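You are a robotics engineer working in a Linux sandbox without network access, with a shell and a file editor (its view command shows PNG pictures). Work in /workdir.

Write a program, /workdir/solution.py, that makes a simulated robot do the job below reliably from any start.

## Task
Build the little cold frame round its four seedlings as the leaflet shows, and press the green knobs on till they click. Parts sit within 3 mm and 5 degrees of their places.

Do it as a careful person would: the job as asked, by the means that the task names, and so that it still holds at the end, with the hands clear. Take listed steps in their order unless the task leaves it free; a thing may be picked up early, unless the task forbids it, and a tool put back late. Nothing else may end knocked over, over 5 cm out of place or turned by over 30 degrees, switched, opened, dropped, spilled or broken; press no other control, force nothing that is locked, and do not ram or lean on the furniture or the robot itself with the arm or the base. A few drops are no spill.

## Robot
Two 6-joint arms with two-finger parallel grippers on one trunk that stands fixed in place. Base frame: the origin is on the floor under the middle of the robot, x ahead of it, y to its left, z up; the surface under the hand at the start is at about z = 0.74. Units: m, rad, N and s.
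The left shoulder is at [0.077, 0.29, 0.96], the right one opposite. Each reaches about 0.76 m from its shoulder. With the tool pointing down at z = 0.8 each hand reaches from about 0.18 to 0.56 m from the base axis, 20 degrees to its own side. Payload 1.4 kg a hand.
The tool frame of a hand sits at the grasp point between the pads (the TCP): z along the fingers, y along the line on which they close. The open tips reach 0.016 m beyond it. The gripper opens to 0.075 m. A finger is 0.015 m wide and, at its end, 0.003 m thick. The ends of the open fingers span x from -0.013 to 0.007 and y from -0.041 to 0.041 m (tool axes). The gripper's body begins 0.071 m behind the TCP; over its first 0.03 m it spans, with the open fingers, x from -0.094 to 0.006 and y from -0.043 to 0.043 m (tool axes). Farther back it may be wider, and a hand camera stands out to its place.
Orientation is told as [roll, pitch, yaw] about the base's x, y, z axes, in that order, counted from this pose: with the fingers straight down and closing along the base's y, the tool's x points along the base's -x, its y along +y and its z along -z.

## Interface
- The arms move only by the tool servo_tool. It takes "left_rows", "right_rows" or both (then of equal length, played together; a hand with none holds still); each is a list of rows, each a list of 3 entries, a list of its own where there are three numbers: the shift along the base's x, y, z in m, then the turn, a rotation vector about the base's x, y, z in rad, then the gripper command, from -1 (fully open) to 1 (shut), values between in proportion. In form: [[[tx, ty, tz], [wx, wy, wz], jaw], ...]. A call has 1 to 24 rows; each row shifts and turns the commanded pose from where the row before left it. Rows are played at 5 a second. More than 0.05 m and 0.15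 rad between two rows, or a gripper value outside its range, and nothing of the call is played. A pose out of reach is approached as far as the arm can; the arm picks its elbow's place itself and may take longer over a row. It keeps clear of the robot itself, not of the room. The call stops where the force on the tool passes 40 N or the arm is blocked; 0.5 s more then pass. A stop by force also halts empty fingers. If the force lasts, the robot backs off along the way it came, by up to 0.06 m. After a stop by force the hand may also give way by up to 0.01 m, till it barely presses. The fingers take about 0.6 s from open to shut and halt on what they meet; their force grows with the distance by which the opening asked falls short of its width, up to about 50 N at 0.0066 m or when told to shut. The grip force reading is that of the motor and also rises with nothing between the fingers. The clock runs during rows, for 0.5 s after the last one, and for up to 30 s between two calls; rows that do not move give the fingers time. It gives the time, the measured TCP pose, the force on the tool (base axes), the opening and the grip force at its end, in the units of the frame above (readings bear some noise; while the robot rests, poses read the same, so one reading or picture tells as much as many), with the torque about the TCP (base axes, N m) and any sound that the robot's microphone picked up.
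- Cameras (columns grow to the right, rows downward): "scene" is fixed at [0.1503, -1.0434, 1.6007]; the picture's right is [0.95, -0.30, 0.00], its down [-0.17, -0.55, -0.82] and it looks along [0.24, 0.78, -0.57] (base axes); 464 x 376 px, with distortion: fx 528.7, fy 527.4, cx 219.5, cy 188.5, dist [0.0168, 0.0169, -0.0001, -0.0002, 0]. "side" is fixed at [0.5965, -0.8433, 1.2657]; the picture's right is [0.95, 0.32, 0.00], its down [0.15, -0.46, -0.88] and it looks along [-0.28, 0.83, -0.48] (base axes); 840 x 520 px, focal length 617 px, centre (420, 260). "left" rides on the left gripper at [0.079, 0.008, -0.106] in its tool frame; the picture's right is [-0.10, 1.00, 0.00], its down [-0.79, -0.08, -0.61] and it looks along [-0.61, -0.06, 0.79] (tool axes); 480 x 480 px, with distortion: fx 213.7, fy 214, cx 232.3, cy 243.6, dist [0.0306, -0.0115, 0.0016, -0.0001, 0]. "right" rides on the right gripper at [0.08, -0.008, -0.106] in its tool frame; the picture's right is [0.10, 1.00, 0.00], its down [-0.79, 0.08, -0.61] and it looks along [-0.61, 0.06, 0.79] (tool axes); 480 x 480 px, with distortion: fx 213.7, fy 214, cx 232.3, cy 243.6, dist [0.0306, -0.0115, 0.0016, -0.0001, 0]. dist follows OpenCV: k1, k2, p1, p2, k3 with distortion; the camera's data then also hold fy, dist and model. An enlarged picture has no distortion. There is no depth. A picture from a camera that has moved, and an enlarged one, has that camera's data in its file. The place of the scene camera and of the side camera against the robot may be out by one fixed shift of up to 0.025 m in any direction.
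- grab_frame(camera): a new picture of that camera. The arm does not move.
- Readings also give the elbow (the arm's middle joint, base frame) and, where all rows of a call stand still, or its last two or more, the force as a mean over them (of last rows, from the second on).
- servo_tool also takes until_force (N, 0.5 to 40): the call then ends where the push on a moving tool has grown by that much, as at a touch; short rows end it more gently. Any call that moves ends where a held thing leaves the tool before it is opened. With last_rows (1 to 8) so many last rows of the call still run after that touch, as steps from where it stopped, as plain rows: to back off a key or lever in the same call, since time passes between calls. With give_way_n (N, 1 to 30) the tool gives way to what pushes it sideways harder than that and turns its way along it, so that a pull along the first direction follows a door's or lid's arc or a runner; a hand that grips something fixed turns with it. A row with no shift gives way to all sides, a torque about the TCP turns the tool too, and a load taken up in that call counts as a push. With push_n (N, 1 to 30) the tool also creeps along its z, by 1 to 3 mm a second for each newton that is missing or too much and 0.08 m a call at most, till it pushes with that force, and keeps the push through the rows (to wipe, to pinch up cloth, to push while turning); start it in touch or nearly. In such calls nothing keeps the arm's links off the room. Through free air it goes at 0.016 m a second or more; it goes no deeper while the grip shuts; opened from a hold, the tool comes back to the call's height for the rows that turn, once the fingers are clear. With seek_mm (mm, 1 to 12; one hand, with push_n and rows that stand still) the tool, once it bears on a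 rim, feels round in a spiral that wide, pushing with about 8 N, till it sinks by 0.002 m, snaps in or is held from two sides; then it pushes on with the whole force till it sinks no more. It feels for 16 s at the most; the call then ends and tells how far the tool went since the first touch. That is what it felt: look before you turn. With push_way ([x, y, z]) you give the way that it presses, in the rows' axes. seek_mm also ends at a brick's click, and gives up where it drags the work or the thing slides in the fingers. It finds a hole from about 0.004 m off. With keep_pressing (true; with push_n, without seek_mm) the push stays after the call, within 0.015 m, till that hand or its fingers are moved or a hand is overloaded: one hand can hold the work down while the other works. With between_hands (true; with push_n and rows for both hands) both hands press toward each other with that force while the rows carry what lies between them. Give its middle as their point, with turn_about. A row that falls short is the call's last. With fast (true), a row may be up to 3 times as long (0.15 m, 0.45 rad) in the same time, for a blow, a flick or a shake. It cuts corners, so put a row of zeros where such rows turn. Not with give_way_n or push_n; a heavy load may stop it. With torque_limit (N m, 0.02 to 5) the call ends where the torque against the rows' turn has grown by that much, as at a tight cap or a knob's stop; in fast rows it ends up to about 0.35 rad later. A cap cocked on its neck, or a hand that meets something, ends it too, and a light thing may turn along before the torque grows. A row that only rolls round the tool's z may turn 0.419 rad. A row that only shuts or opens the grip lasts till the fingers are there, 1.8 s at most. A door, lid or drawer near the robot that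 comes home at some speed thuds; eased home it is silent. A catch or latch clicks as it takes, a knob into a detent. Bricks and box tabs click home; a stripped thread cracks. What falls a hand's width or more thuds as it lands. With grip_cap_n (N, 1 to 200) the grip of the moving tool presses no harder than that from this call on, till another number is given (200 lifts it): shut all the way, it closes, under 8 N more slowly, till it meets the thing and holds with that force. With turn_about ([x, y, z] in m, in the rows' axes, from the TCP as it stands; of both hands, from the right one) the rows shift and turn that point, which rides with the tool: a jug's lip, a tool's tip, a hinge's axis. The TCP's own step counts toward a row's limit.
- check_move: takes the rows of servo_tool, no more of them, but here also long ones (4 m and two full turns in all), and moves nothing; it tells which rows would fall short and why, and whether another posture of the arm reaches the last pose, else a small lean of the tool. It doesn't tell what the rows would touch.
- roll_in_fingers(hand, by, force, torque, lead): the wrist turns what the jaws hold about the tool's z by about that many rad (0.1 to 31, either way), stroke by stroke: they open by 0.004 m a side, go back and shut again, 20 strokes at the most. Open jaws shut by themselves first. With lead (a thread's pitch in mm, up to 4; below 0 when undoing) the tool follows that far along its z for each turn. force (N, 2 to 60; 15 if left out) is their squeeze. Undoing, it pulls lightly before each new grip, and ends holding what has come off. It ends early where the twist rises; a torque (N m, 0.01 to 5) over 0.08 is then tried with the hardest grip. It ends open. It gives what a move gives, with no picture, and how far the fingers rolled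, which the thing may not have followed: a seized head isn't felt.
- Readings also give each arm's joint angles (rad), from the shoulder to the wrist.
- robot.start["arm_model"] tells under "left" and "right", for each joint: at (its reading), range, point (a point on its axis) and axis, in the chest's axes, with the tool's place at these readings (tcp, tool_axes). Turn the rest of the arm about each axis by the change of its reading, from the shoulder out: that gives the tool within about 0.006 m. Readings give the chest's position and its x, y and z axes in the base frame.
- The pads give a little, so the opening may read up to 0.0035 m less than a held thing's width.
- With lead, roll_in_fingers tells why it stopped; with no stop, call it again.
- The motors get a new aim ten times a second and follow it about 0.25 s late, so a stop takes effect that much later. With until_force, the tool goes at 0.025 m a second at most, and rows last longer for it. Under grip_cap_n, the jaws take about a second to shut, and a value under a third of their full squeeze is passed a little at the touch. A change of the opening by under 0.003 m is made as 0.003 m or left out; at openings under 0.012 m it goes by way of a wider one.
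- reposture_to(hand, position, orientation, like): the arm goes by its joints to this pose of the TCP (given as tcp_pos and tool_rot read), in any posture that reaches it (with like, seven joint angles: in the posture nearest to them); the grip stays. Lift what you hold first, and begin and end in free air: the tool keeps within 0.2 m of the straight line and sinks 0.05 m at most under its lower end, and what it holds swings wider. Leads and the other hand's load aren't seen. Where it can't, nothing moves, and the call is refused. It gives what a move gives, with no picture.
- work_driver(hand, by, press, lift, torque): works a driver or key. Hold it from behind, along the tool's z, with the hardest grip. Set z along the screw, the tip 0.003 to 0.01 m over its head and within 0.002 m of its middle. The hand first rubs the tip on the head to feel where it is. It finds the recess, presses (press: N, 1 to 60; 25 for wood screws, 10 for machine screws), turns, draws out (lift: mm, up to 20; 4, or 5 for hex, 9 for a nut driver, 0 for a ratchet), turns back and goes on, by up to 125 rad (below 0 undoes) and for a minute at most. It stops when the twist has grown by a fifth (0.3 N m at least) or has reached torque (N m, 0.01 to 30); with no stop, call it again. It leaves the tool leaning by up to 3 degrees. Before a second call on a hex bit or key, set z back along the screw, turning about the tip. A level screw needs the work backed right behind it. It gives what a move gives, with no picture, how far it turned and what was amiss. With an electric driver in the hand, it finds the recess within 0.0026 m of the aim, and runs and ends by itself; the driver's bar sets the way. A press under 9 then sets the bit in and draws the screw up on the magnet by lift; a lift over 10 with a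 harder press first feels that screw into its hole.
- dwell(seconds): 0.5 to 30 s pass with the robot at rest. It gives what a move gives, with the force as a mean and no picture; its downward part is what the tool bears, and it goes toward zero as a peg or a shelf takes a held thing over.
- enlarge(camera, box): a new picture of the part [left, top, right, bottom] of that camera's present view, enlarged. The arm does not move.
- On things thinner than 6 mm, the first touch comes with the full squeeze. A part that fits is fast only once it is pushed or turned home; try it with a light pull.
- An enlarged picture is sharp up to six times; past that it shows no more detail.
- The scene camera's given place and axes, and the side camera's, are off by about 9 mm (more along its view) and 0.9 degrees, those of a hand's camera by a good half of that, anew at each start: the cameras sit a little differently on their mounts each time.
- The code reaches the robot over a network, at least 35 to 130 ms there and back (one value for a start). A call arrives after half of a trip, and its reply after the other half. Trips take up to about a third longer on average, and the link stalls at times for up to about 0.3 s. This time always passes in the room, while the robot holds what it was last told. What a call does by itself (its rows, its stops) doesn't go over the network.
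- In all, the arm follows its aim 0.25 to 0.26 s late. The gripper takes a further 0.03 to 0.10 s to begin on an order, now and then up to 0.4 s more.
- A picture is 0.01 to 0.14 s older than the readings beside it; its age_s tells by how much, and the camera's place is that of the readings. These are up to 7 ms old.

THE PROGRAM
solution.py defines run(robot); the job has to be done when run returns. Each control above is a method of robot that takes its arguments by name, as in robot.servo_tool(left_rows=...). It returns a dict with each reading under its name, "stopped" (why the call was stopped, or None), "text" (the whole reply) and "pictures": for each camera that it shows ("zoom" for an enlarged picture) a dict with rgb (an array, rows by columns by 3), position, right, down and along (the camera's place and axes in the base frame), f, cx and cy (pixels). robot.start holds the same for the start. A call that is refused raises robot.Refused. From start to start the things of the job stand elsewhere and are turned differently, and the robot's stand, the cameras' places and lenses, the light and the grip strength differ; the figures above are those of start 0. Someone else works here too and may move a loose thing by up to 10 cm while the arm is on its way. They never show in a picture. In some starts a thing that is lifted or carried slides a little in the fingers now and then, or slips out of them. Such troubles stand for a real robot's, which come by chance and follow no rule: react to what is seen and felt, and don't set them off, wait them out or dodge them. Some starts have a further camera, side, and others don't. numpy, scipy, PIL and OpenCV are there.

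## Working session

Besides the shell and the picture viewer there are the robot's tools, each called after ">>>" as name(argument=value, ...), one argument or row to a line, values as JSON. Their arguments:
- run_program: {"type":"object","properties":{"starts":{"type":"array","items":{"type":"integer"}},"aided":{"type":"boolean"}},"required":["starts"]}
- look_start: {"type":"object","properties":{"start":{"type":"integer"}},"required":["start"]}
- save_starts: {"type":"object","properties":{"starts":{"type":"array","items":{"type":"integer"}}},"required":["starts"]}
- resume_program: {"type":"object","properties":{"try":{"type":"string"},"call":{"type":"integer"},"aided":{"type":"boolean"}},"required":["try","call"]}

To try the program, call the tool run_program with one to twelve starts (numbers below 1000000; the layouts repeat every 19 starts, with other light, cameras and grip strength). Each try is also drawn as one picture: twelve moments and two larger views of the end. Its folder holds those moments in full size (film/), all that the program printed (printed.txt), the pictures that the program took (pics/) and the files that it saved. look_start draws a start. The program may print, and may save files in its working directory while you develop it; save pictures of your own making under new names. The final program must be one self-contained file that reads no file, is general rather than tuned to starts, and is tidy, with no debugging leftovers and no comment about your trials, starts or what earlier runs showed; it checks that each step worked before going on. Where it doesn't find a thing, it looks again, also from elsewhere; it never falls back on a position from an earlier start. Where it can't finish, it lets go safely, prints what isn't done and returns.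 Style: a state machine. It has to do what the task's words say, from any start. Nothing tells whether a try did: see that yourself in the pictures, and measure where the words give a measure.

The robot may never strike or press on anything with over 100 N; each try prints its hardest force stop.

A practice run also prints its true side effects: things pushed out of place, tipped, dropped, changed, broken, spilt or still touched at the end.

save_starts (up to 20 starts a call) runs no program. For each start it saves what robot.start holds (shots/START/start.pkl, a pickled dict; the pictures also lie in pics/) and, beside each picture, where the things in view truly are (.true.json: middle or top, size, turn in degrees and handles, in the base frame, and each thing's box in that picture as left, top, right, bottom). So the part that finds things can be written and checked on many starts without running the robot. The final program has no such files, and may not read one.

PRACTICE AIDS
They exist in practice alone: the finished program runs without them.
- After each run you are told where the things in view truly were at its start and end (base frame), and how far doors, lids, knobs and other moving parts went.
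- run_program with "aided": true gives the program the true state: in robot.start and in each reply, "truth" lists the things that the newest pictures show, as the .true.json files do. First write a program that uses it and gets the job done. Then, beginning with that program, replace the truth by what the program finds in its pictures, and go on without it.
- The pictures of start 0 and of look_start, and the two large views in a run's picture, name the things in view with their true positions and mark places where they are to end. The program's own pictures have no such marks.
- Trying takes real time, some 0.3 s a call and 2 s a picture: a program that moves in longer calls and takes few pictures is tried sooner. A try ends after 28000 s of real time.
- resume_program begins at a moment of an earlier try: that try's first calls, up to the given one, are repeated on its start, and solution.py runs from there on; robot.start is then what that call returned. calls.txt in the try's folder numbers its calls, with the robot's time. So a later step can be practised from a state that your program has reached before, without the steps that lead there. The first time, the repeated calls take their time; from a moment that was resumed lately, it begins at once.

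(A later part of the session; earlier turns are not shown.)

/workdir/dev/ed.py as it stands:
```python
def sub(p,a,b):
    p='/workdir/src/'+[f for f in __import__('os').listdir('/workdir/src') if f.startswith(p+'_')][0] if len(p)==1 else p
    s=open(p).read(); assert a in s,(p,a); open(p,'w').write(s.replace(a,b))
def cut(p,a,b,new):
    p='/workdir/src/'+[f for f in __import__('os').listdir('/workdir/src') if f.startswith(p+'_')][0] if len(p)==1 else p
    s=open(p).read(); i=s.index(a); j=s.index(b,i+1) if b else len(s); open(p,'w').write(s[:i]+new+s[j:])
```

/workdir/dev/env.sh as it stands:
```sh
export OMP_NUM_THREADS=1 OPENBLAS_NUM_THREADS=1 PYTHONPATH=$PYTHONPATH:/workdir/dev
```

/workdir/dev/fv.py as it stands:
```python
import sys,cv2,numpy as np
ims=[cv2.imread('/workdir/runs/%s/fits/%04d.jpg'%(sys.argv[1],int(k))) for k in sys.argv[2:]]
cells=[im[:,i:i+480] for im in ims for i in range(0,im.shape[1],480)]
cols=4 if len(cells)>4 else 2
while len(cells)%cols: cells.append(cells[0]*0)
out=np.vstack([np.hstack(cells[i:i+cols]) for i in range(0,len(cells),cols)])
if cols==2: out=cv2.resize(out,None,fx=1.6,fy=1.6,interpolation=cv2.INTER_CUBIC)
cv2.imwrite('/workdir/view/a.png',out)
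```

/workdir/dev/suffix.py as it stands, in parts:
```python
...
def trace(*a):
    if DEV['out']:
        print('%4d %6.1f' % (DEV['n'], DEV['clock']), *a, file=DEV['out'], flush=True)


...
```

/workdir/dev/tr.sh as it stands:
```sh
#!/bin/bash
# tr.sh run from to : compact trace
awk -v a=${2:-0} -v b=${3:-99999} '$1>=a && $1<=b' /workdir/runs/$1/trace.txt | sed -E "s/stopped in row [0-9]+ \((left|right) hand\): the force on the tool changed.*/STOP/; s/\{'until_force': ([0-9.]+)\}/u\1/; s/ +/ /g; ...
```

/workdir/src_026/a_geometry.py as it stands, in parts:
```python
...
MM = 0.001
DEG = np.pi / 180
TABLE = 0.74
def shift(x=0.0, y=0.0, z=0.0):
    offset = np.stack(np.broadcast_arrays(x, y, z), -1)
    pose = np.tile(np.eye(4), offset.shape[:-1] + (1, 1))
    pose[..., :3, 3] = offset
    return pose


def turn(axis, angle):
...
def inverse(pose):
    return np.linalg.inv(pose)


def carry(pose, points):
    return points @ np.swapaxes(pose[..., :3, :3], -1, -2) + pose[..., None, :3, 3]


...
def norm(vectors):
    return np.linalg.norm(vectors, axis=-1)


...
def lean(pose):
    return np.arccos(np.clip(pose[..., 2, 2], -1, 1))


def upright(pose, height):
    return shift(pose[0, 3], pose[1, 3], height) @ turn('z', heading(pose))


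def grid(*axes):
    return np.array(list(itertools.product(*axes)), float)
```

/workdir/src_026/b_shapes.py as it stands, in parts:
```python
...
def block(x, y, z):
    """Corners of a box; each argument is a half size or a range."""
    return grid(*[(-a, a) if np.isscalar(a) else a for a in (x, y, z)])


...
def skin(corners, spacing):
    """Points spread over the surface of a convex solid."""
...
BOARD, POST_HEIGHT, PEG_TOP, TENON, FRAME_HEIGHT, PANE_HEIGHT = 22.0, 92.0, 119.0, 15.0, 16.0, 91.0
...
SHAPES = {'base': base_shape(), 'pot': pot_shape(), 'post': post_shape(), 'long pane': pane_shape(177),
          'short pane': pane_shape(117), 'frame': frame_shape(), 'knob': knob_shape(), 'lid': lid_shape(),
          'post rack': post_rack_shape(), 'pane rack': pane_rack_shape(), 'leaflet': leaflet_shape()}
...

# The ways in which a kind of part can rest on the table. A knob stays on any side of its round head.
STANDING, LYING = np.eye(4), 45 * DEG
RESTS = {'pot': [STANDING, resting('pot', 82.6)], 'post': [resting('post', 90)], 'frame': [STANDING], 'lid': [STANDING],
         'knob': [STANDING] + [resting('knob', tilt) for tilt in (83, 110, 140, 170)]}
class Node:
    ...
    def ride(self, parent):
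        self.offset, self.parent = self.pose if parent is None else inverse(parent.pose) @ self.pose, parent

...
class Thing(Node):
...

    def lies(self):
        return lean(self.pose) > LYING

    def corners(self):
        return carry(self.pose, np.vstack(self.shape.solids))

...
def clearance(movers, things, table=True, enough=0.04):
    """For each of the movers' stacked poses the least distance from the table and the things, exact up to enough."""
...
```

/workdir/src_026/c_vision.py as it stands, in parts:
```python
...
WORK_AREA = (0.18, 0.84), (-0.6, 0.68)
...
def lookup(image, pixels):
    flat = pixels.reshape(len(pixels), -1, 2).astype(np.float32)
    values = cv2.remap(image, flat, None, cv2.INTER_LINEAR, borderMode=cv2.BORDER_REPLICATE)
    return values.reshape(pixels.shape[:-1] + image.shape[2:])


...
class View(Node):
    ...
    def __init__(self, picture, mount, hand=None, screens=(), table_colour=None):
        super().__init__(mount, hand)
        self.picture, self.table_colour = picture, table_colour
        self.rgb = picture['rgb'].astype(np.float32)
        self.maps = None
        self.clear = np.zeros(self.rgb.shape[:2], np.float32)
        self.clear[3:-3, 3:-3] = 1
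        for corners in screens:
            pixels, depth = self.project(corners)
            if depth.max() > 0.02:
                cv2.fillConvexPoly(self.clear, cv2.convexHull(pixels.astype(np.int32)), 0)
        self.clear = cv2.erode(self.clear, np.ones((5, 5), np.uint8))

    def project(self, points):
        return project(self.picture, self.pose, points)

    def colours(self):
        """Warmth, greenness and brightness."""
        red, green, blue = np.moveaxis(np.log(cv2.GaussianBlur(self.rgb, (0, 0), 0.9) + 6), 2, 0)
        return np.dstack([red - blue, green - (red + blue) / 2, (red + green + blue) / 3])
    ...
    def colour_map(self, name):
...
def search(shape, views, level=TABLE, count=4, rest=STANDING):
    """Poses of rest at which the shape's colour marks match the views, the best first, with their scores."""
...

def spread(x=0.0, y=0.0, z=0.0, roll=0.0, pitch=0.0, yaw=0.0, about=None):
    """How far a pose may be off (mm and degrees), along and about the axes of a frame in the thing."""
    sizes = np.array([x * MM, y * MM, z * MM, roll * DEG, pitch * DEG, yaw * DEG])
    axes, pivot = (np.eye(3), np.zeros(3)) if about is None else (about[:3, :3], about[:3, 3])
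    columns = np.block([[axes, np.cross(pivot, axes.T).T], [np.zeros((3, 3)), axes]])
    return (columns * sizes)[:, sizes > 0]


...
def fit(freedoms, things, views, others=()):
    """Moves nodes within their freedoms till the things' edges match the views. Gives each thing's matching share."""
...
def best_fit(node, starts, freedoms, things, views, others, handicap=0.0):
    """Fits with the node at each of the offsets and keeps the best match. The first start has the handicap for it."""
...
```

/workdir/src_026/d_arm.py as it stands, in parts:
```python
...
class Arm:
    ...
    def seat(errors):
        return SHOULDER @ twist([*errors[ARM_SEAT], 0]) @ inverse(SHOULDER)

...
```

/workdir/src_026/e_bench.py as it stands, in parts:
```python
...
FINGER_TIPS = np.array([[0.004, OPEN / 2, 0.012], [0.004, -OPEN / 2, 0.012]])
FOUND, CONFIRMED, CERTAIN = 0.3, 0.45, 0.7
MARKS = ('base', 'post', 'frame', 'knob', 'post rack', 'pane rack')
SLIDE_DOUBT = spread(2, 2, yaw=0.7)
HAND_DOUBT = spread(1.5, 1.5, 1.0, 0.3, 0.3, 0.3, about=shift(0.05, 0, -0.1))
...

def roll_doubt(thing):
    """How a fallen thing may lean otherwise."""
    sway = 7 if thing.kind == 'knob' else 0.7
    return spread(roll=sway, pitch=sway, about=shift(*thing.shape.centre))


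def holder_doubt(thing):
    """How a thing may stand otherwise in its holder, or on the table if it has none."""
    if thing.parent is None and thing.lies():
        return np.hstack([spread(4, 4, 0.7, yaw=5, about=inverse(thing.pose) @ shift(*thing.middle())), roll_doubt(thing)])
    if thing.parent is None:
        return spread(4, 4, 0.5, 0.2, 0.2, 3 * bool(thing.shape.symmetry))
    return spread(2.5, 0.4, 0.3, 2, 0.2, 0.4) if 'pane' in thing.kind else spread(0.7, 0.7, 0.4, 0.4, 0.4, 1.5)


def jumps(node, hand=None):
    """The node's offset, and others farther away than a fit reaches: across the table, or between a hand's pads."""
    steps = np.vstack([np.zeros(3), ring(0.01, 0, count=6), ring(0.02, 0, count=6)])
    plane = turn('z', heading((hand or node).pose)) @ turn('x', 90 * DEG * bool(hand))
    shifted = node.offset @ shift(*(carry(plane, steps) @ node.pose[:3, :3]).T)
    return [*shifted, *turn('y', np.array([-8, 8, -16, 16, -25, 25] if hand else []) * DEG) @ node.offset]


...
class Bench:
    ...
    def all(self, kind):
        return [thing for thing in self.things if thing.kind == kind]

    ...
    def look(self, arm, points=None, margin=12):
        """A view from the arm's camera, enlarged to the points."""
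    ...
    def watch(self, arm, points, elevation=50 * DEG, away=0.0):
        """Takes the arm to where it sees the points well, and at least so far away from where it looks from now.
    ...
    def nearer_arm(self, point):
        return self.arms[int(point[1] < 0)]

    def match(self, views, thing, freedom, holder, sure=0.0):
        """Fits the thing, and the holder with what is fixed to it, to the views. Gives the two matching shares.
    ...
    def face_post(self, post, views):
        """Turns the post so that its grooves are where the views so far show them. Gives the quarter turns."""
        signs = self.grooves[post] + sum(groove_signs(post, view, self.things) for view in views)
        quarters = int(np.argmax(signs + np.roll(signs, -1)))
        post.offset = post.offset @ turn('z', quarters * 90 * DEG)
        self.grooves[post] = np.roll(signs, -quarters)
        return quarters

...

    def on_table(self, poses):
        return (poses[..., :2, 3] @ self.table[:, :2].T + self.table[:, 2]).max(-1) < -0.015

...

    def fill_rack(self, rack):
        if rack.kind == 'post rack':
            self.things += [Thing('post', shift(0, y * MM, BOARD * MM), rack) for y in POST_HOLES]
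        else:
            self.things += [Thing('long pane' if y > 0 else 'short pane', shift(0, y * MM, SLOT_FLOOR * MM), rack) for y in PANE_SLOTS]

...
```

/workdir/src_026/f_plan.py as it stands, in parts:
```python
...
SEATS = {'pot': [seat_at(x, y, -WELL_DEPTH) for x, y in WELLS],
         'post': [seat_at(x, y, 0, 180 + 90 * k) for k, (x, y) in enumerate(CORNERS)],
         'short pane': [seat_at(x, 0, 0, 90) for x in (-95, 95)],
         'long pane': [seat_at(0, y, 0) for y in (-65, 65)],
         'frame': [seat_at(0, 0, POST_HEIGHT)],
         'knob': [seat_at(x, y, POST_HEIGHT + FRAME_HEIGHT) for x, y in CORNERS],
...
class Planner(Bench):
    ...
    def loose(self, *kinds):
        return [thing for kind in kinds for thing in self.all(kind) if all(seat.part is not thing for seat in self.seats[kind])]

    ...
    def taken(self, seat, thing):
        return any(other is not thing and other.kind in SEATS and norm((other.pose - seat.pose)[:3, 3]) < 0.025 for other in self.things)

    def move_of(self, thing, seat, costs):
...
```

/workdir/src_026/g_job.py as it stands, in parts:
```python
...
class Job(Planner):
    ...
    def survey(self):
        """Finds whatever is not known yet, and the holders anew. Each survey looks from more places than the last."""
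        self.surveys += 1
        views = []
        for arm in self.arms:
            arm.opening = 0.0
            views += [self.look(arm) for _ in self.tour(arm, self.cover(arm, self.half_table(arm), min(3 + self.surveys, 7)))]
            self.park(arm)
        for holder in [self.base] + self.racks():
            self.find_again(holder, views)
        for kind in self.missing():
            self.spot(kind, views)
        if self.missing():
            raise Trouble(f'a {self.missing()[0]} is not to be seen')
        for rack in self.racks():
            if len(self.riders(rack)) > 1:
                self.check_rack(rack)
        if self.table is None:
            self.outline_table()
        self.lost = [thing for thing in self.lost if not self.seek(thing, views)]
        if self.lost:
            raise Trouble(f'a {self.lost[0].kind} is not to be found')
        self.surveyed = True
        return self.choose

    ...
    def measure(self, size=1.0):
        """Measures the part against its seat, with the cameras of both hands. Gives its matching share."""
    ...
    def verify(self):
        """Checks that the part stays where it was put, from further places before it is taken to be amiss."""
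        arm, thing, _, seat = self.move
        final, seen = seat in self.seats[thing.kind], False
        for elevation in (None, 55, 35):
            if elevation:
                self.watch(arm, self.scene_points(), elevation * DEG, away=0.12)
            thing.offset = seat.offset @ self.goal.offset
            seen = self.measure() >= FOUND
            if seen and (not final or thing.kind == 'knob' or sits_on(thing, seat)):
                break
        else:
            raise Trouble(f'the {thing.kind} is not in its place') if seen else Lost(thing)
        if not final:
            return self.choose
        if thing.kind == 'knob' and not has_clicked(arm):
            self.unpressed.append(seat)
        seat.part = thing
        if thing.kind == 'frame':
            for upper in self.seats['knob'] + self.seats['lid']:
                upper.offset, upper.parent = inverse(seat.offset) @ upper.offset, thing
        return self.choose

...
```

```bash
cd /workdir; W=170 bash dev/tr.sh 026_start28 130 260 | head -90
```

```text
130 fit 30 measure pot [0.9 0.9] base 0.5/0.0 hand 0.4/0.0 hand 1.0/0.2 pot 0.9/0.0
130 off [0.52 0.65 0.28] [-0.01 -0.01 -0. ] miss 0.8
130 STATE choose
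130 STATE grasp right pot [ 464.49 -359.44 740. ] to [424. 92. 752.] tilt 30
132 fit 31 sight pot [0.71] hand 2.3/0.4 pot 1.1/0.2
133 r 3 rows u12 at [470.0, -354.3, 788.9] F [-0.1, -0.4, 1.2] w 62.2 g 0.1 
134 r 1 rows u12 at [469.9, -354.5, 788.6] F [0.0, 0.2, 1.0] w 62.2 g 0.1 
135 r 1 rows u12 at [469.8, -355.1, 788.0] F [-0.5, 0.1, 0.8] w 62.2 g 0.0 
136 r 1 rows u12 at [469.2, -355.8, 786.1] F [-0.7, 0.4, 0.7] w 62.2 g 0.0 
137 fit 32 sight pot [0.79] hand 1.8/0.4 pot 0.4/0.0
138 r 1 rows {'grip_cap_n': 10} at [470.6, -355.5, 787.0] F [-0.4, -0.2, 0.2] w 44.5 g 12.6 
139 STATE carry
140 fit 33 carry pot [0.63] pot 0.8/0.1
141 r 16 rows {} at [534.7, -266.2, 972.2] F [0.8, 0.0, -1.1] w 33.2 g 0.0 stopped in row 5 (right hand): the held thing left the tool; the commanded [('heard', 'thud')]
141 TROUBLE the right arm was stopped on its way: stopped in row 5 (right hand): the held thing left the tool; the commanded pose is now the measured one
141 STATE recover
142 r 1 rows {} at [534.7, -266.3, 972.0] F [-0.2, 0.2, -0.2] w 62.1 g 0.0 
143 STATE choose
143 STATE survey
165 JUMP 34 find_again base [0.57] 0.8/0.1 [454.23 134.11 762. ] [0. 0. 1.]
165 JUMP 35 find_again post rack [0.65] 1.9/1.2 [ 537.45 -158.66 739.13] [0. 0. 1.]
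165 JUMP 36 find_again pane rack [0.57] 2.3/0.3 [532.39 377.09 740.34] [0. 0. 1.]
167 fit 37 check_rack post rack [0.93] post 1.9/1.2
167 fit 38 check_rack post rack [0.93] post 0.0/0.0
167 fit 39 check_rack post [0.92] post 0.4/0.1
167 fit 40 check_rack post [0.98] post 0.2/0.1
167 fit 41 check_rack post [0.95] post 0.3/0.1
167 fit 42 check_rack post [0.83] post 0.2/0.2
169 fit 43 check_rack pane rack [0.65] pane 2.0/0.4
169 fit 44 check_rack pane rack [0.65] pane 0.0/0.0
169 fit 45 check_rack short pane [0.78] short 0.4/0.2
169 fit 46 check_rack short pane [0.8] short 0.1/0.2
169 fit 47 check_rack long pane [0.8] long 0.2/0.2
169 fit 48 check_rack long pane [0.67] long 0.1/0.3
173 JUMP 49 examine pot [0.42] 1006.0/82.3 [ 458.2 -545.39 755.08] [0. 0.98 0.18]
177 JUMP 50 examine pot [0.25] 871.2/112.3 [ 463.71 -315.21 757.06] [0.11 0.99 0.12]
181 JUMP 51 examine pot [0.43] 1068.9/116.3 [ 609.99 -548.55 757.68] [0.01 0.99 0.1 ]
185 JUMP 52 examine pot [0.38] 992.1/83.0 [ 516.06 -542.44 757.03] [0.01 0.99 0.11]
185 TROUBLE a pot is not to be found
185 STATE recover
185 STATE choose
185 STATE survey
211 JUMP 53 find_again base [0.66] 0.9/0.1 [455.08 134.04 762. ] [0. 0. 1.]
211 JUMP 54 find_again post rack [0.64] 2.2/0.8 [ 537.89 -157.9 739.19] [0. 0. 1.]
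211 JUMP 55 find_again pane rack [0.59] 1.8/0.1 [532.69 376.93 739.81] [0. 0. 1.]
213 fit 56 check_rack post rack [0.88] post 2.3/0.8
213 fit 57 check_rack post rack [0.88] post 0.0/0.0
213 fit 58 check_rack post [0.93] post 0.2/0.1
213 fit 59 check_rack post [0.98] post 0.1/0.1
213 fit 60 check_rack post [0.95] post 0.0/0.2
213 fit 61 check_rack post [0.82] post 0.2/0.2
215 fit 62 check_rack pane rack [0.68] pane 1.8/0.3
215 fit 63 check_rack pane rack [0.68] pane 0.0/0.0
215 fit 64 check_rack short pane [0.81] short 0.2/0.2
215 fit 65 check_rack short pane [0.82] short 0.2/0.2
215 fit 66 check_rack long pane [0.8] long 0.1/0.1
215 fit 67 check_rack long pane [0.65] long 0.1/0.1
219 JUMP 68 examine pot [0.56] 1058.9/117.7 [ 607.95 -545.38 758.41] [-0. 1. 0.09]
219 STATE choose
219 STATE grasp right pot [ 607.95 -545.38 758.41] to [ 466. -332. 757.] tilt 83
221 fit 69 sight pot [0.26] hand 1.6/0.2 pot 9.4/1.5
224 fit 70 sight pot [0.17] hand 2.4/0.4 hand 1.7/0.3 pot 4.8/0.9
224 TROUBLE the pot is not where it should be
224 STATE recover
225 r 1 rows {} at [615.2, -503.4, 826.8] F [-3.4, 0.2, -0.7] w 61.7 g 0.2 
226 STATE choose
226 STATE survey
257 JUMP 71 find_again base [0.6] 0.2/0.1 [454.91 134.01 762. ] [0. 0. 1.]
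257 JUMP 72 find_again post rack [0.54] 2.0/1.1 [ 538.24 -157.84 739.92] [0. 0. 1.]
257 JUMP 73 find_again pane rack [0.56] 1.4/0.7 [532.36 377.69 739.55] [0. 0. 1.]
259 fit 74 check_rack post rack [0.93] post 1.8/1.1
259 fit 75 check_rack post rack [0.93] post 0.0/0.0
259 fit 76 check_rack post [0.94] post 0.1/0.1
259 fit 77 check_rack post [0.97] post 0.1/0.1
259 fit 78 check_rack post [0.94] post 0.1/0.1
259 fit 79 check_rack post [0.87] post 0.1/0.0
```

```bash
cd /workdir; . dev/env.sh; python dev/fv.py 026_start28 49 50 51 52; grep -E "JUMP .* examine" runs/026_start28/trace.txt | cut -c1-140; ls runs/026_start28/fits/*.pkl | wc -l; ls runs/026_start17/fits/*.pkl | wc -l;  ls runs/026_start34/fits/*.pkl | wc -l
```

```text
 173  212.9   JUMP 49 examine pot [0.42] 1006.0/82.3 [ 458.2  -545.39  755.08] [0.   0.98 0.18]
 177  218.1   JUMP 50 examine pot [0.25] 871.2/112.3 [ 463.71 -315.21  757.06] [0.11 0.99 0.12]
 181  223.6   JUMP 51 examine pot [0.43] 1068.9/116.3 [ 609.99 -548.55  757.68] [0.01 0.99 0.1 ]
 185  230.8   JUMP 52 examine pot [0.38] 992.1/83.0 [ 516.06 -542.44  757.03] [0.01 0.99 0.11]
 219  281.2   JUMP 68 examine pot [0.56] 1058.9/117.7 [ 607.95 -545.38  758.41] [-0.    1.    0.09]
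 265  348.0   JUMP 86 examine pot [0.34] 1100.9/4.5 [ 629.04 -546.78  758.23] [0.   1.   0.08]
 269  354.7   JUMP 87 examine pot [0.46] 983.1/80.6 [ 494.02 -541.54  758.63] [0.   0.99 0.1 ]
 322  425.2   JUMP 107 examine pot [0.33] 1098.0/18.6 [ 639.67 -538.57  757.5 ] [0.   0.99 0.11]
 326  431.9   JUMP 108 examine pot [0.55] 1066.7/116.8 [ 616.6  -543.58  757.95] [0.  1.  0.1]
 382  504.1   JUMP 129 examine pot [0.34] 1084.2/4.2 [ 611.94 -549.29  758.62] [0.   1.   0.08]
 386  511.0   JUMP 130 examine pot [0.56] 1059.9/118.0 [ 616.49 -546.87  758.23] [0.   1.   0.08]
 432  577.3   JUMP 148 examine pot [0.38] 1088.1/1.9 [ 615.76 -542.81  757.55] [0.   0.99 0.11]
 436  584.4   JUMP 149 examine pot [0.4] 1005.4/82.4 [ 541.33 -540.45  758.16] [0.01 0.99 0.11]
 440  591.5   JUMP 150 examine pot [0.36] 1056.3/93.9 [ 632.15 -548.85  758.24] [0.   1.   0.08]
 444  598.0   JUMP 151 examine pot [0.27] 1097.6/83.9 [ 582.38 -516.32  756.97] [ 0.98 -0.16  0.12]
 482  649.8   JUMP 167 examine pot [0.34] 1060.8/95.5 [ 631.48 -544.13  757.83] [-0.01  0.99  0.1 ]
 486  656.4   JUMP 168 examine pot [0.58] 1062.0/117.6 [ 613.98 -546.95  758.32] [0.   1.   0.08]
119
125
138
```

View /workdir/view/a.png

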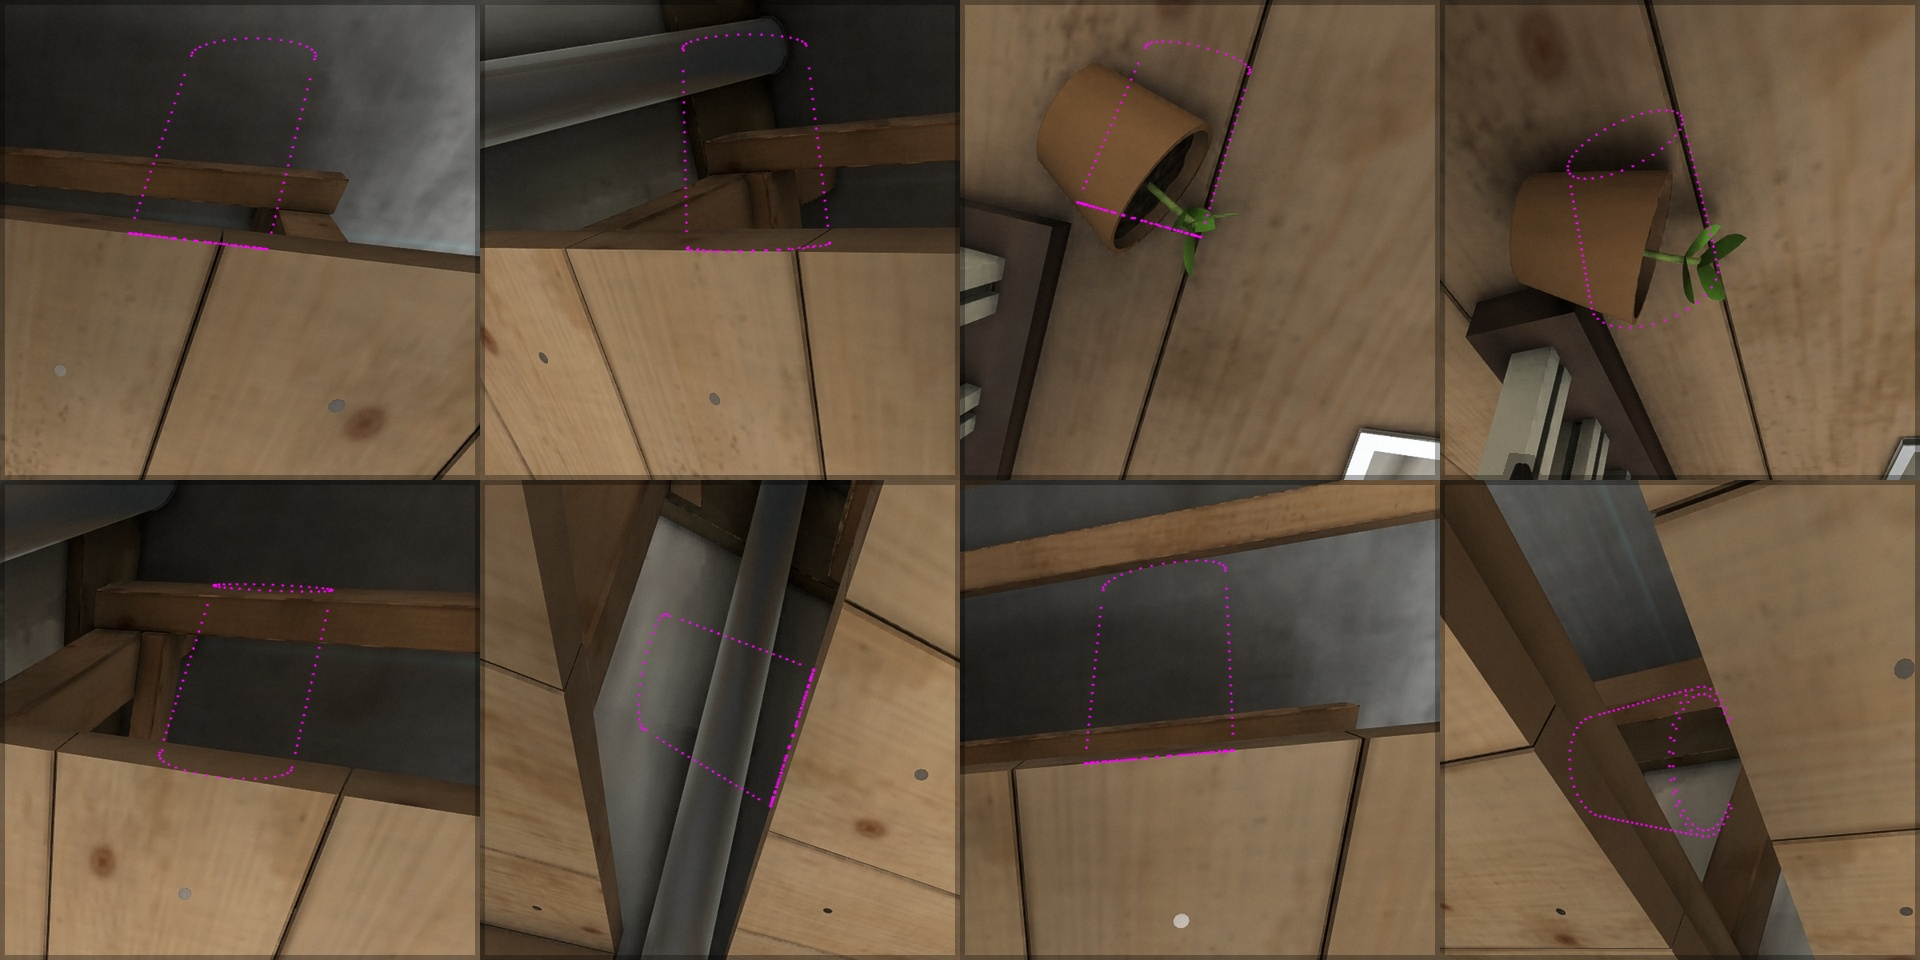

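```bash
cd /workdir/dev; . ./env.sh; cat > /tmp/e.py <<'EOF'
from ed import *
# ---- vision
sub('c','''        for corners in screens:
            pixels, depth = self.project(corners)
            if depth.max() > 0.02:
                cv2.fillConvexPoly(self.clear, cv2.convexHull(pixels.astype(np.int32)), 0)
        self.clear = cv2.erode(self.clear, np.ones((5, 5), np.uint8))

    def project(self, points):
        return project(self.picture, self.pose, points)
''','''        for corners in screens:
            self.blank(self.clear, corners)
        self.clear = cv2.erode(self.clear, np.ones((5, 5), np.uint8))

    def project(self, points):
        return project(self.picture, self.pose, points)

    def blank(self, image, corners):
        pixels, depth = self.project(corners)
        if depth.max() > 0.02:
            cv2.fillConvexPoly(image, cv2.convexHull(pixels.astype(np.int32)), 0)
''')
sub('c','''def spread(x=0.0''','''class Spots:
    """Small patches of one colour in several views, and the places at which the views agree on them."""

    def __init__(self, colour, views):
        self.views, self.maps = views, []
        for view in views:
            sharp, soft = [cv2.GaussianBlur(view.colour_map(colour), (0, 0), size * view.picture['f']) for size in (0.01, 0.06)]
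            self.maps.append((sharp - soft).clip(0, None) * view.clear)

    def votes(self, points):
        return sum(lookup(image, view.project(points)[0]) for view, image in zip(self.views, self.maps))

    def erase(self, corners):
        for view, image in zip(self.views, self.maps):
            view.blank(image, corners)

    def take_best(self):
        """The place with the most votes, and their sum. Its patches don't count again."""
        axes = [np.arange(low, high, 6 * MM) for low, high in (*WORK_AREA, (TABLE + 0.01, TABLE + 0.18))]
        places = np.stack(np.meshgrid(*axes), -1)
        votes = self.votes(places)
        best = places.reshape(-1, 3)[votes.argmax()]
        self.erase(best + block(0.02, 0.02, 0.02))
        return best, votes.max()


def spread(x=0.0''')
EOF
python /tmp/e.py
grep -E "JUMP .* examine" ../runs/026_start17/trace.txt ../runs/026_start34/trace.txt ../runs/0{17,18,19,20,21,23}_*/trace.txt | cut -c9-170 | awk '{$2="";$3="";print}' | head -70; ls ../runs/026_start28/fits/0050.pkl
```

```text
026_start17/trace.txt:   JUMP 55 examine pot [0.3 0.89] 1.5/0.6 [435.66 101.57 751.29] [-0.01 -0.01 1. ]
026_start17/trace.txt:   JUMP 56 examine pot [0.34] 1103.0/118.0 [ 643.15 -594.86 759.25] [0.01 1. 0.07]
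026_start17/trace.txt:   JUMP 73 examine pot [0.28 0.89] 0.2/0.4 [434.7 101.44 751.91] [ 0.01 -0.01 1. ]
026_start17/trace.txt:   JUMP 74 examine pot [0.15] 984.1/82.3 [145.76 616.8 756.19] [0.99 0.04 0.13]
026_start17/trace.txt:   JUMP 91 examine pot [0.26 0.89] 0.2/0.3 [435.15 101.2 749.73] [ 0.02 -0.01 1. ]
026_start17/trace.txt:   JUMP 92 examine pot [0.41] 1108.3/116.7 [ 649.86 -595.28 757.96] [0.01 1. 0.1 ]
026_start17/trace.txt:   JUMP 93 examine pot [0.09] 991.5/82.8 [156.23 590.23 756.61] [0.98 0.13 0.13]
026_start17/trace.txt:   JUMP 110 examine pot [0.21 0.9 ] 0.4/0.3 [432.64 103.96 749.48] [-0.02 -0.01 1. ]
026_start17/trace.txt:   JUMP 111 examine pot [0.33] 1141.3/83.1 [ 594.87 -564.1 757.35] [ 0.98 -0.14 0.13]
026_start17/trace.txt:   JUMP 112 examine pot [0.12] 975.0/176.6 [229.52 612.32 757.01] [-0.99 0.07 0.13]
026_start17/trace.txt:   JUMP 129 examine pot [0.28 0.89] 0.3/0.6 [437.12 99.62 750.27] [-0.03 -0.01 1. ]
026_start17/trace.txt:   JUMP 130 examine pot [0.32] 1136.7/81.3 [ 598.8 -564.65 755.37] [ 0.98 -0.14 0.15]
026_start17/trace.txt:   JUMP 131 examine pot [0.11] 990.8/83.3 [159.87 591. 756.66] [0.99 0.05 0.12]
026_start17/trace.txt:   JUMP 148 examine pot [0.21 0.88] 0.1/0.0 [434.61 99.8 751.11] [0. 0.01 1. ]
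026_start17/trace.txt:   JUMP 149 examine pot [0.31] 1140.5/1.5 [ 622.69 -564.19 755.86] [ 0.98 -0.14 0.14]
026_start17/trace.txt:   JUMP 150 examine pot [0.46] 1098.6/117.8 [ 635.74 -594.11 758.01] [0.01 1. 0.08]
026_start17/trace.txt:   JUMP 188 examine pot [0.56] 1010.9/43.8 [666.99 60.44 755.83] [ 0.79 -0.6 0.15]
026_start34/trace.txt:   JUMP 49 examine pot [0.34] 1043.8/89.7 [ 611.58 -494.76 756.18] [0.01 0.99 0.16]
026_start34/trace.txt:   JUMP 50 examine pot [0.34] 1063.4/116.0 [ 601.99 -447.73 755.72] [-0.01 -0.99 0.13]
026_start34/trace.txt:   JUMP 51 examine pot [0.3] 1127.4/84.4 [ 649.57 -460.38 757.62] [ 0.99 -0.11 0.1 ]
026_start34/trace.txt:   JUMP 52 examine pot [0.28] 798.0/140.9 [ 380.51 -113.64 758.71] [-1. -0.01 0.1 ]
026_start34/trace.txt:   JUMP 68 examine pot [0.24] 1112.0/83.1 [ 623.34 -457.31 756.94] [ 0.99 -0.1 0.12]
026_start34/trace.txt:   JUMP 69 examine pot [0.24] 1059.5/97.6 [ 581.25 -437.87 755.08] [-0. -0.99 0.17]
026_start34/trace.txt:   JUMP 70 examine pot [0.28] 1076.7/84.3 [ 580.5 -455.29 757.72] [ 0.99 -0.1 0.1 ]
026_start34/trace.txt:   JUMP 71 examine pot [0.25] 749.6/179.0 [198.86 131.6 757.55] [-0.99 -0.02 0.11]
026_start34/trace.txt:   JUMP 87 examine pot [0.33] 1060.5/88.0 [ 637.34 -431.07 756.23] [-0. -0.99 0.15]
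026_start34/trace.txt:   JUMP 88 examine pot [0.39] 1033.6/118.3 [ 603.73 -494.7 759.07] [0.01 1. 0.05]
026_start34/trace.txt:   JUMP 89 examine pot [0.27] 1060.1/41.3 [ 580.22 -441.8 754.86] [-0.01 -0.98 0.18]
026_start34/trace.txt:   JUMP 90 examine pot [0.25] 1065.3/114.5 [ 644.97 -434.54 756.39] [ 0. -0.99 0.15]
026_start34/trace.txt:   JUMP 106 examine pot [0.32] 1065.0/84.6 [ 631.71 -427.97 756.54] [-0. -0.99 0.15]
026_start34/trace.txt:   JUMP 107 examine pot [0.31] 1084.6/89.3 [ 589.6 -434.32 755.47] [-0.01 -0.99 0.15]
026_start34/trace.txt:   JUMP 108 examine pot [0.37] 1048.9/115.6 [ 602.63 -495.38 756.84] [0.01 0.99 0.14]
026_start34/trace.txt:   JUMP 109 examine pot [0.29] 1050.8/114.5 [ 568.59 -441.4 755.2 ] [-0. -0.99 0.16]
026_start34/trace.txt:   JUMP 125 examine pot [0.29] 1091.7/2.2 [ 628.34 -456.49 758.2 ] [ 0.99 -0.11 0.1 ]
026_start34/trace.txt:   JUMP 126 examine pot [0.38] 1034.0/95.3 [ 631.03 -489.07 759.99] [-0. 1. 0.03]
026_start34/trace.txt:   JUMP 127 examine pot [0.27] 1047.4/84.7 [ 549.05 -465.11 757.35] [ 0.98 -0.15 0.1 ]
026_start34/trace.txt:   JUMP 128 examine pot [0.35] 1047.9/114.9 [ 599.85 -495.72 755.54] [0.01 0.99 0.16]
026_start34/trace.txt:   JUMP 144 examine pot [0.36] 1031.4/89.5 [ 624.04 -489.51 760.62] [0.01 1. 0.03]
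026_start34/trace.txt:   JUMP 145 examine pot [0.4] 1042.8/118.9 [ 605.88 -489.69 759.09] [0.02 1. 0.05]
026_start34/trace.txt:   JUMP 146 examine pot [0.29] 1042.2/114.3 [ 569.66 -440.98 755.44] [ 0. -0.99 0.17]
026_start34/trace.txt:   JUMP 147 examine pot [0.35] 1054.4/122.7 [ 571.66 -519.17 756.17] [0.01 0.99 0.15]
026_start34/trace.txt:   JUMP 163 examine pot [0.32] 1058.7/83.7 [ 632.47 -428.68 756.03] [-0. -0.99 0.15]
026_start34/trace.txt:   JUMP 164 examine pot [0.33] 1080.1/86.8 [ 584.27 -433.03 756.32] [-0. -0.99 0.15]
026_start34/trace.txt:   JUMP 165 examine pot [0.23] 1089.0/114.8 [ 636.92 -444.07 754.45] [-0.02 -0.98 0.18]
026_start34/trace.txt:   JUMP 166 examine pot [0.34] 1037.1/114.7 [ 597.71 -495.03 756.57] [0.01 0.99 0.15]
026_start34/trace.txt:   JUMP 182 examine pot [0.37] 1086.4/89.6 [ 580.48 -429.17 756.36] [-0. -0.99 0.15]
026_start34/trace.txt:   JUMP 183 examine pot [0.33] 1057.7/88.4 [ 639.19 -433.62 756.22] [-0.01 -0.99 0.15]
026_start34/trace.txt:   JUMP 184 examine pot [0.39] 1043.7/118.9 [ 602.55 -488.84 759.12] [0.02 1. 0.05]
026_start34/trace.txt:   JUMP 185 examine pot [0.3] 1043.7/114.1 [ 555.93 -441.88 755.2 ] [ 0.01 -0.98 0.18]
026_start34/trace.txt:   JUMP 201 examine pot [0.34] 1063.4/86.1 [ 626.59 -430.15 756.41] [-0. -0.99 0.15]
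026_start34/trace.txt:   JUMP 202 examine pot [0.36] 1029.7/84.4 [ 572. -432.47 756.32] [-0.01 -0.99 0.15]
026_start34/trace.txt:   JUMP 203 examine pot [0.27] 1072.1/84.0 [ 560.27 -465.78 757.47] [ 0.98 -0.17 0.11]
026_start34/trace.txt:   JUMP 204 examine pot [0.3] 1039.7/113.9 [ 552.35 -440.76 755.29] [ 0.02 -0.98 0.18]
026_start34/trace.txt:   JUMP 220 examine pot [0.34] 1058.4/84.2 [ 632.02 -428.64 756.86] [-0. -0.99 0.15]
026_start34/trace.txt:   JUMP 221 examine pot [0.39] 1028.2/84.9 [ 580.19 -437.39 755.62] [-0.01 -0.99 0.17]
026_start34/trace.txt:   JUMP 222 examine pot [0.26] 1030.1/92.6 [ 533.35 -493.07 756.89] [0.01 0.99 0.13]
026_start34/trace.txt:   JUMP 223 examine pot [0.32] 1054.2/115.7 [ 604.66 -446.32 756.81] [-0.01 -0.99 0.14]
023_start19/trace.txt:   JUMP 16 examine pot [0.7] 959.9/1.3 [ 445.46 -373.67 756.69] [-0.05 -0.99 0.13]ls: cannot access '../runs/026_start28/fits/0050.pkl': No such file or directory
```

```bash
cd /workdir; cat > dev/v1.py <<'EOF'
import glob,re,collections,numpy as np,sys
D=collections.defaultdict(list)
for f in sorted(glob.glob('/workdir/runs/02[1-9]_*/trace.txt')+glob.glob('/workdir/runs/0[3-9]*/trace.txt')):
    st=None; first=True
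    for l in open(f):
        m=re.search(r'STATE (\w+)',l)
        if m: st=m.group(1); first=True; continue
        m=re.search(r'fit \d+ (\w+) ([a-z ]+) \[([^\]]*)\]',l)
        if m and st in('verify','grasp','carry','inspect'):
            D[st,m.group(2),first].append((float(m.group(3).split()[0]),f.split('/')[-2],l.split()[0])); first=False
for k in sorted(D):
    if k[2] or k[0]=='grasp':
        v=np.array([x[0] for x in D[k]]); print(k,len(v),np.percentile(v,[0,2,10,50,90]).round(2),sorted(D[k])[:2])
EOF
python dev/v1.py
```

```text
('carry', 'frame', True) 16 [0.87 0.87 0.88 0.89 0.95] [(0.87, '021_start26', '528'), (0.87, '026_start26', '516')]
('carry', 'knob', True) 106 [0.38 0.4  0.47 0.63 0.68] [(0.38, '021_start26', '836'), (0.39, '021_start26', '826')]
('carry', 'lid', True) 26 [0.43 0.47 0.55 0.78 0.87] [(0.43, '021_start27', '811'), (0.51, '021_start27', '772')]
('carry', 'long pane', True) 34 [0.43 0.44 0.52 0.57 0.7 ] [(0.43, '026_start24', '630'), (0.44, '021_start27', '486')]
('carry', 'post', True) 85 [0.6  0.64 0.74 0.84 0.88] [(0.6, '021_start18', '395'), (0.62, '026_start30', '205')]
('carry', 'pot', True) 104 [0.13 0.54 0.61 0.72 0.79] [(0.13, '026_start24', '179'), (0.29, '026_start17', '468')]
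('carry', 'short pane', True) 40 [0.21 0.37 0.51 0.6  0.68] [(0.21, '021_start23', '478'), (0.42, '026_start23', '499')]
('grasp', 'base', False) 13 [0.94 0.94 0.95 0.96 0.98] [(0.94, '026_start32', '69'), (0.95, '026_start29', '110')]
('grasp', 'base', True) 8 [0.94 0.94 0.95 0.97 0.98] [(0.94, '026_start29', '100'), (0.96, '026_start32', '64')]
('grasp', 'frame', False) 19 [0.13 0.13 0.16 0.89 0.94] [(0.13, '021_start16', '540'), (0.14, '021_start16', '538')]
('grasp', 'frame', True) 17 [0.39 0.54 0.86 0.91 0.95] [(0.39, '021_start16', '534'), (0.85, '026_start24', '711')]
('grasp', 'knob', False) 154 [0.02 0.16 0.45 0.53 0.63] [(0.02, '021_start25', '68'), (0.02, '026_start31', '83')]
('grasp', 'knob', True) 93 [0.08 0.16 0.5  0.65 0.8 ] [(0.08, '021_start25', '65'), (0.16, '025_start24', '131')]
('grasp', 'lid', False) 32 [0.66 0.67 0.69 0.85 0.93] [(0.66, '026_start32', '966'), (0.67, '021_start20', '778')]
('grasp', 'lid', True) 26 [0.85 0.86 0.88 0.92 0.96] [(0.85, '026_start32', '961'), (0.86, '021_start22', '695')]
('grasp', 'long pane', False) 69 [0.16 0.21 0.29 0.57 0.72] [(0.16, '021_start18', '851'), (0.21, '021_start18', '692')]
('grasp', 'long pane', True) 43 [0.19 0.2  0.26 0.58 0.69] [(0.19, '021_start18', '848'), (0.2, '021_start18', '689')]
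('grasp', 'post', False) 137 [0.61 0.69 0.75 0.85 0.9 ] [(0.61, '026_start30', '202'), (0.63, '021_start18', '387')]
('grasp', 'post', True) 85 [0.66 0.73 0.79 0.87 0.94] [(0.66, '021_start24', '397'), (0.72, '026_start18', '297')]
('grasp', 'pot', False) 158 [0.02 0.06 0.37 0.79 0.84] [(0.02, '026_start23', '161'), (0.06, '024_start24', '209')]
('grasp', 'pot', True) 112 [0.01 0.08 0.67 0.8  0.87] [(0.01, '026_start23', '158'), (0.08, '021_start24', '297')]
('grasp', 'short pane', False) 84 [0.   0.   0.37 0.58 0.68] [(0.0, '021_start23', '467'), (0.0, '021_start23', '472')]
('grasp', 'short pane', True) 57 [0.11 0.13 0.35 0.61 0.7 ] [(0.11, '021_start24', '1001'), (0.12, '026_start24', '507')]
('inspect', 'lid', True) 13 [0.67 0.67 0.67 0.76 0.83] [(0.67, '021_start20', '868'), (0.67, '021_start21', '794')]
('verify', 'frame', True) 15 [0.8  0.8  0.81 0.88 0.91] [(0.8, '026_start32', '741'), (0.81, '021_start20', '628')]
('verify', 'knob', True) 86 [0.13 0.54 0.6  0.7  0.82] [(0.13, '021_start17', '100'), (0.51, '021_start16', '778')]
('verify', 'lid', True) 26 [0.61 0.62 0.64 0.74 0.84] [(0.61, '021_start21', '766'), (0.62, '026_start32', '991')]
('verify', 'long pane', True) 34 [0.42 0.52 0.62 0.7  0.75] [(0.42, '021_start18', '657'), (0.57, '021_start18', '578')]
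('verify', 'post', True) 85 [0.75 0.76 0.79 0.83 0.88] [(0.75, '026_start18', '331'), (0.76, '021_start18', '285')]
('verify', 'pot', True) 98 [0.17 0.74 0.83 0.88 0.92] [(0.17, '026_start17', '145'), (0.21, '026_start17', '480')]
('verify', 'short pane', True) 38 [0.23 0.48 0.63 0.69 0.74] [(0.23, '021_start24', '960'), (0.57, '021_start18', '543')]
```

```bash
cd /workdir/dev; . ./env.sh; cat > /tmp/e.py <<'EOF'
from ed import *
# ---- shapes
sub('b','''# The ways in which a kind of part can rest on the table. A knob stays on any side of its round head.
STANDING, LYING = np.eye(4), 45 * DEG''','''# The ways in which a kind of part can rest on the table. A knob stays on any side of its round head.
STANDING, LEANING, LYING = np.eye(4), 8 * DEG, 45 * DEG''')
sub('b','''    def lies(self):
''','''    def mark(self):
        """The middle of its first colour mark."""
        return carry(self.pose, self.shape.marks[0][2]).mean(0)

    def lies(self):
''')
# ---- bench
cut('e','def roll_doubt','def jumps','''def holder_doubt(thing):
    """How a thing may stand otherwise in its holder, on the table, or where it has fallen."""
    if lean(thing.pose) > LEANING:
        sway = 7 if thing.kind == 'knob' else 2
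        return spread(4, 4, 1, sway, sway, 5, about=inverse(thing.pose) @ shift(*thing.middle()))
    if thing.parent is None:
        return spread(4, 4, 0.5, 0.2, 0.2, 3 * bool(thing.shape.symmetry))
    return spread(2.5, 0.4, 0.3, 2, 0.2, 0.4) if 'pane' in thing.kind else spread(0.7, 0.7, 0.4, 0.4, 0.4, 1.5)


''')
sub('e','''FOUND, CONFIRMED, CERTAIN = 0.3, 0.45, 0.7
''','''FOUND, CONFIRMED, PLAIN, CERTAIN = 0.3, 0.45, 0.55, 0.7
GREENS = ('pot', 'knob')
ATTITUDES = np.array([turn('z', yaw) @ turn('y', tilt) for tilt in np.arange(0, 181, 20) * DEG
                      for yaw in np.linspace(0, 2 * np.pi, int(16 * np.sin(tilt)) + 2)[1:]])
''')
cut('e','    def on_table','    def fill_rack','''    def on_table(self, poses, margin=-0.015):
        return (poses[..., :2, 3] @ self.table[:, :2].T + self.table[:, 2]).max(-1) < margin

    def close_views(self, points):
        arm, views = self.nearer_arm(points.mean(0)), []
        for elevation, away in ((80, 0.0), (45, 0.12)):
            self.watch(arm, points, elevation * DEG, away)
            views.append(self.look(arm, points, 25))
        return views

    def green_guesses(self, thing, views, others):
        """Sets of poses for a lost pot or knob: every attitude, with its green where no other thing explains it."""
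        spots = Spots(thing.shape.marks[0][0], views)
        for other in others:
            if other.kind in (*GREENS, 'leaflet'):
                spots.erase(other.mark() + Spots.SIZE if other.kind in GREENS else other.corners())
        for _ in range(3):
            place, votes = spots.take_best()
            poses = shift(*place) @ ATTITUDES @ shift(*-Thing(thing.kind, STANDING).mark())
            if votes > Spots.LEAST:
                yield poses[clearance([Thing(thing.kind, poses)], []) > -0.015]

    def pale_guesses(self, thing, views, others):
        """Sets of poses for a lost part: where the views suggest it on the table or on a board, and tipped from there."""
        found = [Thing(thing.kind, pose) for rest in RESTS.get(thing.kind, []) for level in (TABLE, TABLE + BOARD * MM)
                 for pose, score in search(thing.shape, views, level, 10, rest) if score > FOUND and self.on_table(pose, 0.11)]
        found = [guess for guess in found if clearance([guess], others, table=False)[0] > -4 * MM]
        found.sort(key=lambda guess: -fit({guess: holder_doubt(guess)}, [guess], views, others)[0])
        yaw, roll, pitch = grid((0, 180), (0, -15, 15), (0, -15, 15)).T * DEG
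        for guess in found[:4]:
            middle = shift(*guess.middle())
            yield middle @ turn('z', yaw) @ turn('x', roll) @ turn('y', pitch) @ inverse(middle) @ guess.pose

    def examine(self, thing, poses):
        """Finds out from near by how a part stands or lies, beginning at each of the poses. Tells whether it is there."""
        middles = carry(poses, thing.shape.centre[None])[:, 0]
        views = self.close_views(middles.mean(0) + block(*np.ptp(middles[:, :2], axis=0) / 3 + thing.shape.radius, 0.02))
        freedom, thing.parent = spread(6, 6, 6, 8, 8, 8 * bool(thing.shape.symmetry), about=shift(*thing.shape.centre)), None
        best_fit(thing, poses, {thing: freedom, **{view.parent: HAND_DOUBT for view in views}}, [thing], views, self.things)
        if (abs(carry(inverse(self.base.pose), thing.middle()[None])[0, :2]) < self.base.shape.skin.max(0)[:2]).all():
            thing.ride(self.base)
        if self.match(views, thing, 0.3 * freedom, thing.parent)[0] < PLAIN:
            return False
        height = thing.corners()[:, 2].min() - TABLE
        if not thing.parent and height < 6 * MM:
            thing.offset = shift(z=-height) @ thing.pose if lean(thing.pose) > 4 * DEG else upright(thing.pose, TABLE)
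        return True

    def seek(self, thing, views, others):
        """Looks for a lost part in its holder, and then all over the table. Tells whether it is found."""
        last = thing.offset, thing.parent
        if thing.parent and self.match(self.close_views(thing.corners()), thing, holder_doubt(thing), thing.parent, CERTAIN)[0] > CONFIRMED:
            return True
        self.grooves.pop(thing, None)
        guesses = self.green_guesses if thing.kind in GREENS else self.pale_guesses
        if any(self.examine(thing, poses) for poses in guesses(thing, views, others)):
            return True
        thing.offset, thing.parent = last
        return False

''')
sub('c','''    """Small patches of one colour in several views, and the places at which the views agree on them."""

''','''    """Small patches of one colour in several views, and the places at which the views agree on them."""

    SIZE, LEAST = block(0.018, 0.018, 0.014), 0.5

''')
sub('c','self.erase(best + block(0.02, 0.02, 0.02))','self.erase(best + self.SIZE)')
EOF
python /tmp/e.py; grep -n "face_post\|grooves" ../src/*.py
```

```text
../src/b_shapes.py:146:    """The origin is at the shoulder; the grooves face +x and +y."""
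../src/e_bench.py:52:        self.grooves = collections.defaultdict(float)
../src/e_bench.py:186:        elif thing.kind == 'post' and not hand and self.face_post(thing, views):
../src/e_bench.py:187:            raise Trouble('the grooves of a post face another way than they seemed to')
../src/e_bench.py:265:    def face_post(self, post, views):
../src/e_bench.py:266:        """Turns the post so that its grooves are where the views so far show them. Gives the quarter turns."""
../src/e_bench.py:267:        signs = self.grooves[post] + sum(groove_signs(post, view, self.things) for view in views)
../src/e_bench.py:270:        self.grooves[post] = np.roll(signs, -quarters)
../src/e_bench.py:274:        return (self.grooves[post][:2] - self.grooves[post][2:]).min() > 0.8
../src/e_bench.py:340:        self.grooves.pop(thing, None)
../src/e_bench.py:366:                self.face_post(post, views)
```

```bash
cd /workdir/dev; . ./env.sh; cat > /tmp/e.py <<'EOF'
from ed import *
sub('e','''        self.grooves.pop(thing, None)
        guesses = self''','''        guesses = self''')
sub('e','''            thing.ride(self.base)
        if self.match''','''            thing.ride(self.base)
        if thing.kind == 'post':
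            self.grooves.pop(thing, None)
            self.face_post(thing, views)
        if self.match''')
# ---- plan
sub('f','''        return any(other is not thing and other.kind in SEATS and norm((other.pose - seat.pose)[:3, 3]) < 0.025 for other in self.things)
''','''        others = [other for other in self.loose(*SEATS) if other is not thing]
        return clearance([Thing(thing.kind, shift(z=np.linspace(0, seat.hover, 4)) @ seat.pose)], others, table=False).min() < 1 * MM
''')
# ---- job
sub('g','''        self.lost = [thing for thing in self.lost if not self.seek(thing, views)]
''','''        for kind in GREENS:
            spots = Spots(SHAPES[kind].marks[0][0], views)
            self.lost += [thing for thing in self.loose(kind) if thing not in self.lost and spots.votes(thing.mark()[None]) < Spots.LEAST]
        for thing in list(self.lost):
            if self.seek(thing, views, [other for other in self.things if other not in self.lost]):
                self.lost.remove(thing)
''')
sub('g','''            seen = self.measure() >= FOUND
''','''            seen = self.measure() >= CONFIRMED
''')
EOF
python /tmp/e.py; cat k2.py; cat build.py
```

```text
from util import *
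name,n,job=load('/workdir/runs/024_start24/snaps/109.pkl')
for a in job.arms:
    e,a.errors=a.errors,0*a.errors; a.postures=a.sample_postures(); a.errors=e
ks=job.all('knob'); 
for k in ks: print(k.pose[:3,3]*1000)
k=[k for k in ks if abs(k.pose[0,3]-.246)<.003 and abs(k.pose[1,3]+.016)<.002][0]
for pos in ((.286,-.086),(.42,-.38),(.55,.05)):
 for L in (83,110,142,165,179):
  out=[]
  for yaw in range(0,360,60):
    k.offset=shift(*pos,TABLE)@turn('z',yaw*DEG)@resting('knob',L)
    try:
        m=job.plan_righting(); out.append('%s g%.0f->L%.0f'%(m.arm.name[0],180-lean(m.grasp)/DEG,lean(m.seat.pose)/DEG))
    except Trouble as t: out.append('--')
  print(pos,L,out,flush=True)
import glob,re,sys
src=''.join(re.sub(r'^from [a-z]_\w+ import \*\n','\n',open(f).read()) for f in sorted(glob.glob('/workdir/src/[a-z]_*.py')))
for extra in sys.argv[1:]: src+=(extra+'\n') if '=' in extra else open(f'/workdir/dev/{extra}.py').read()
open('/workdir/solution.py','w').write(src); compile(src,'solution.py','exec'); print(src.count('\n'),'lines')
```

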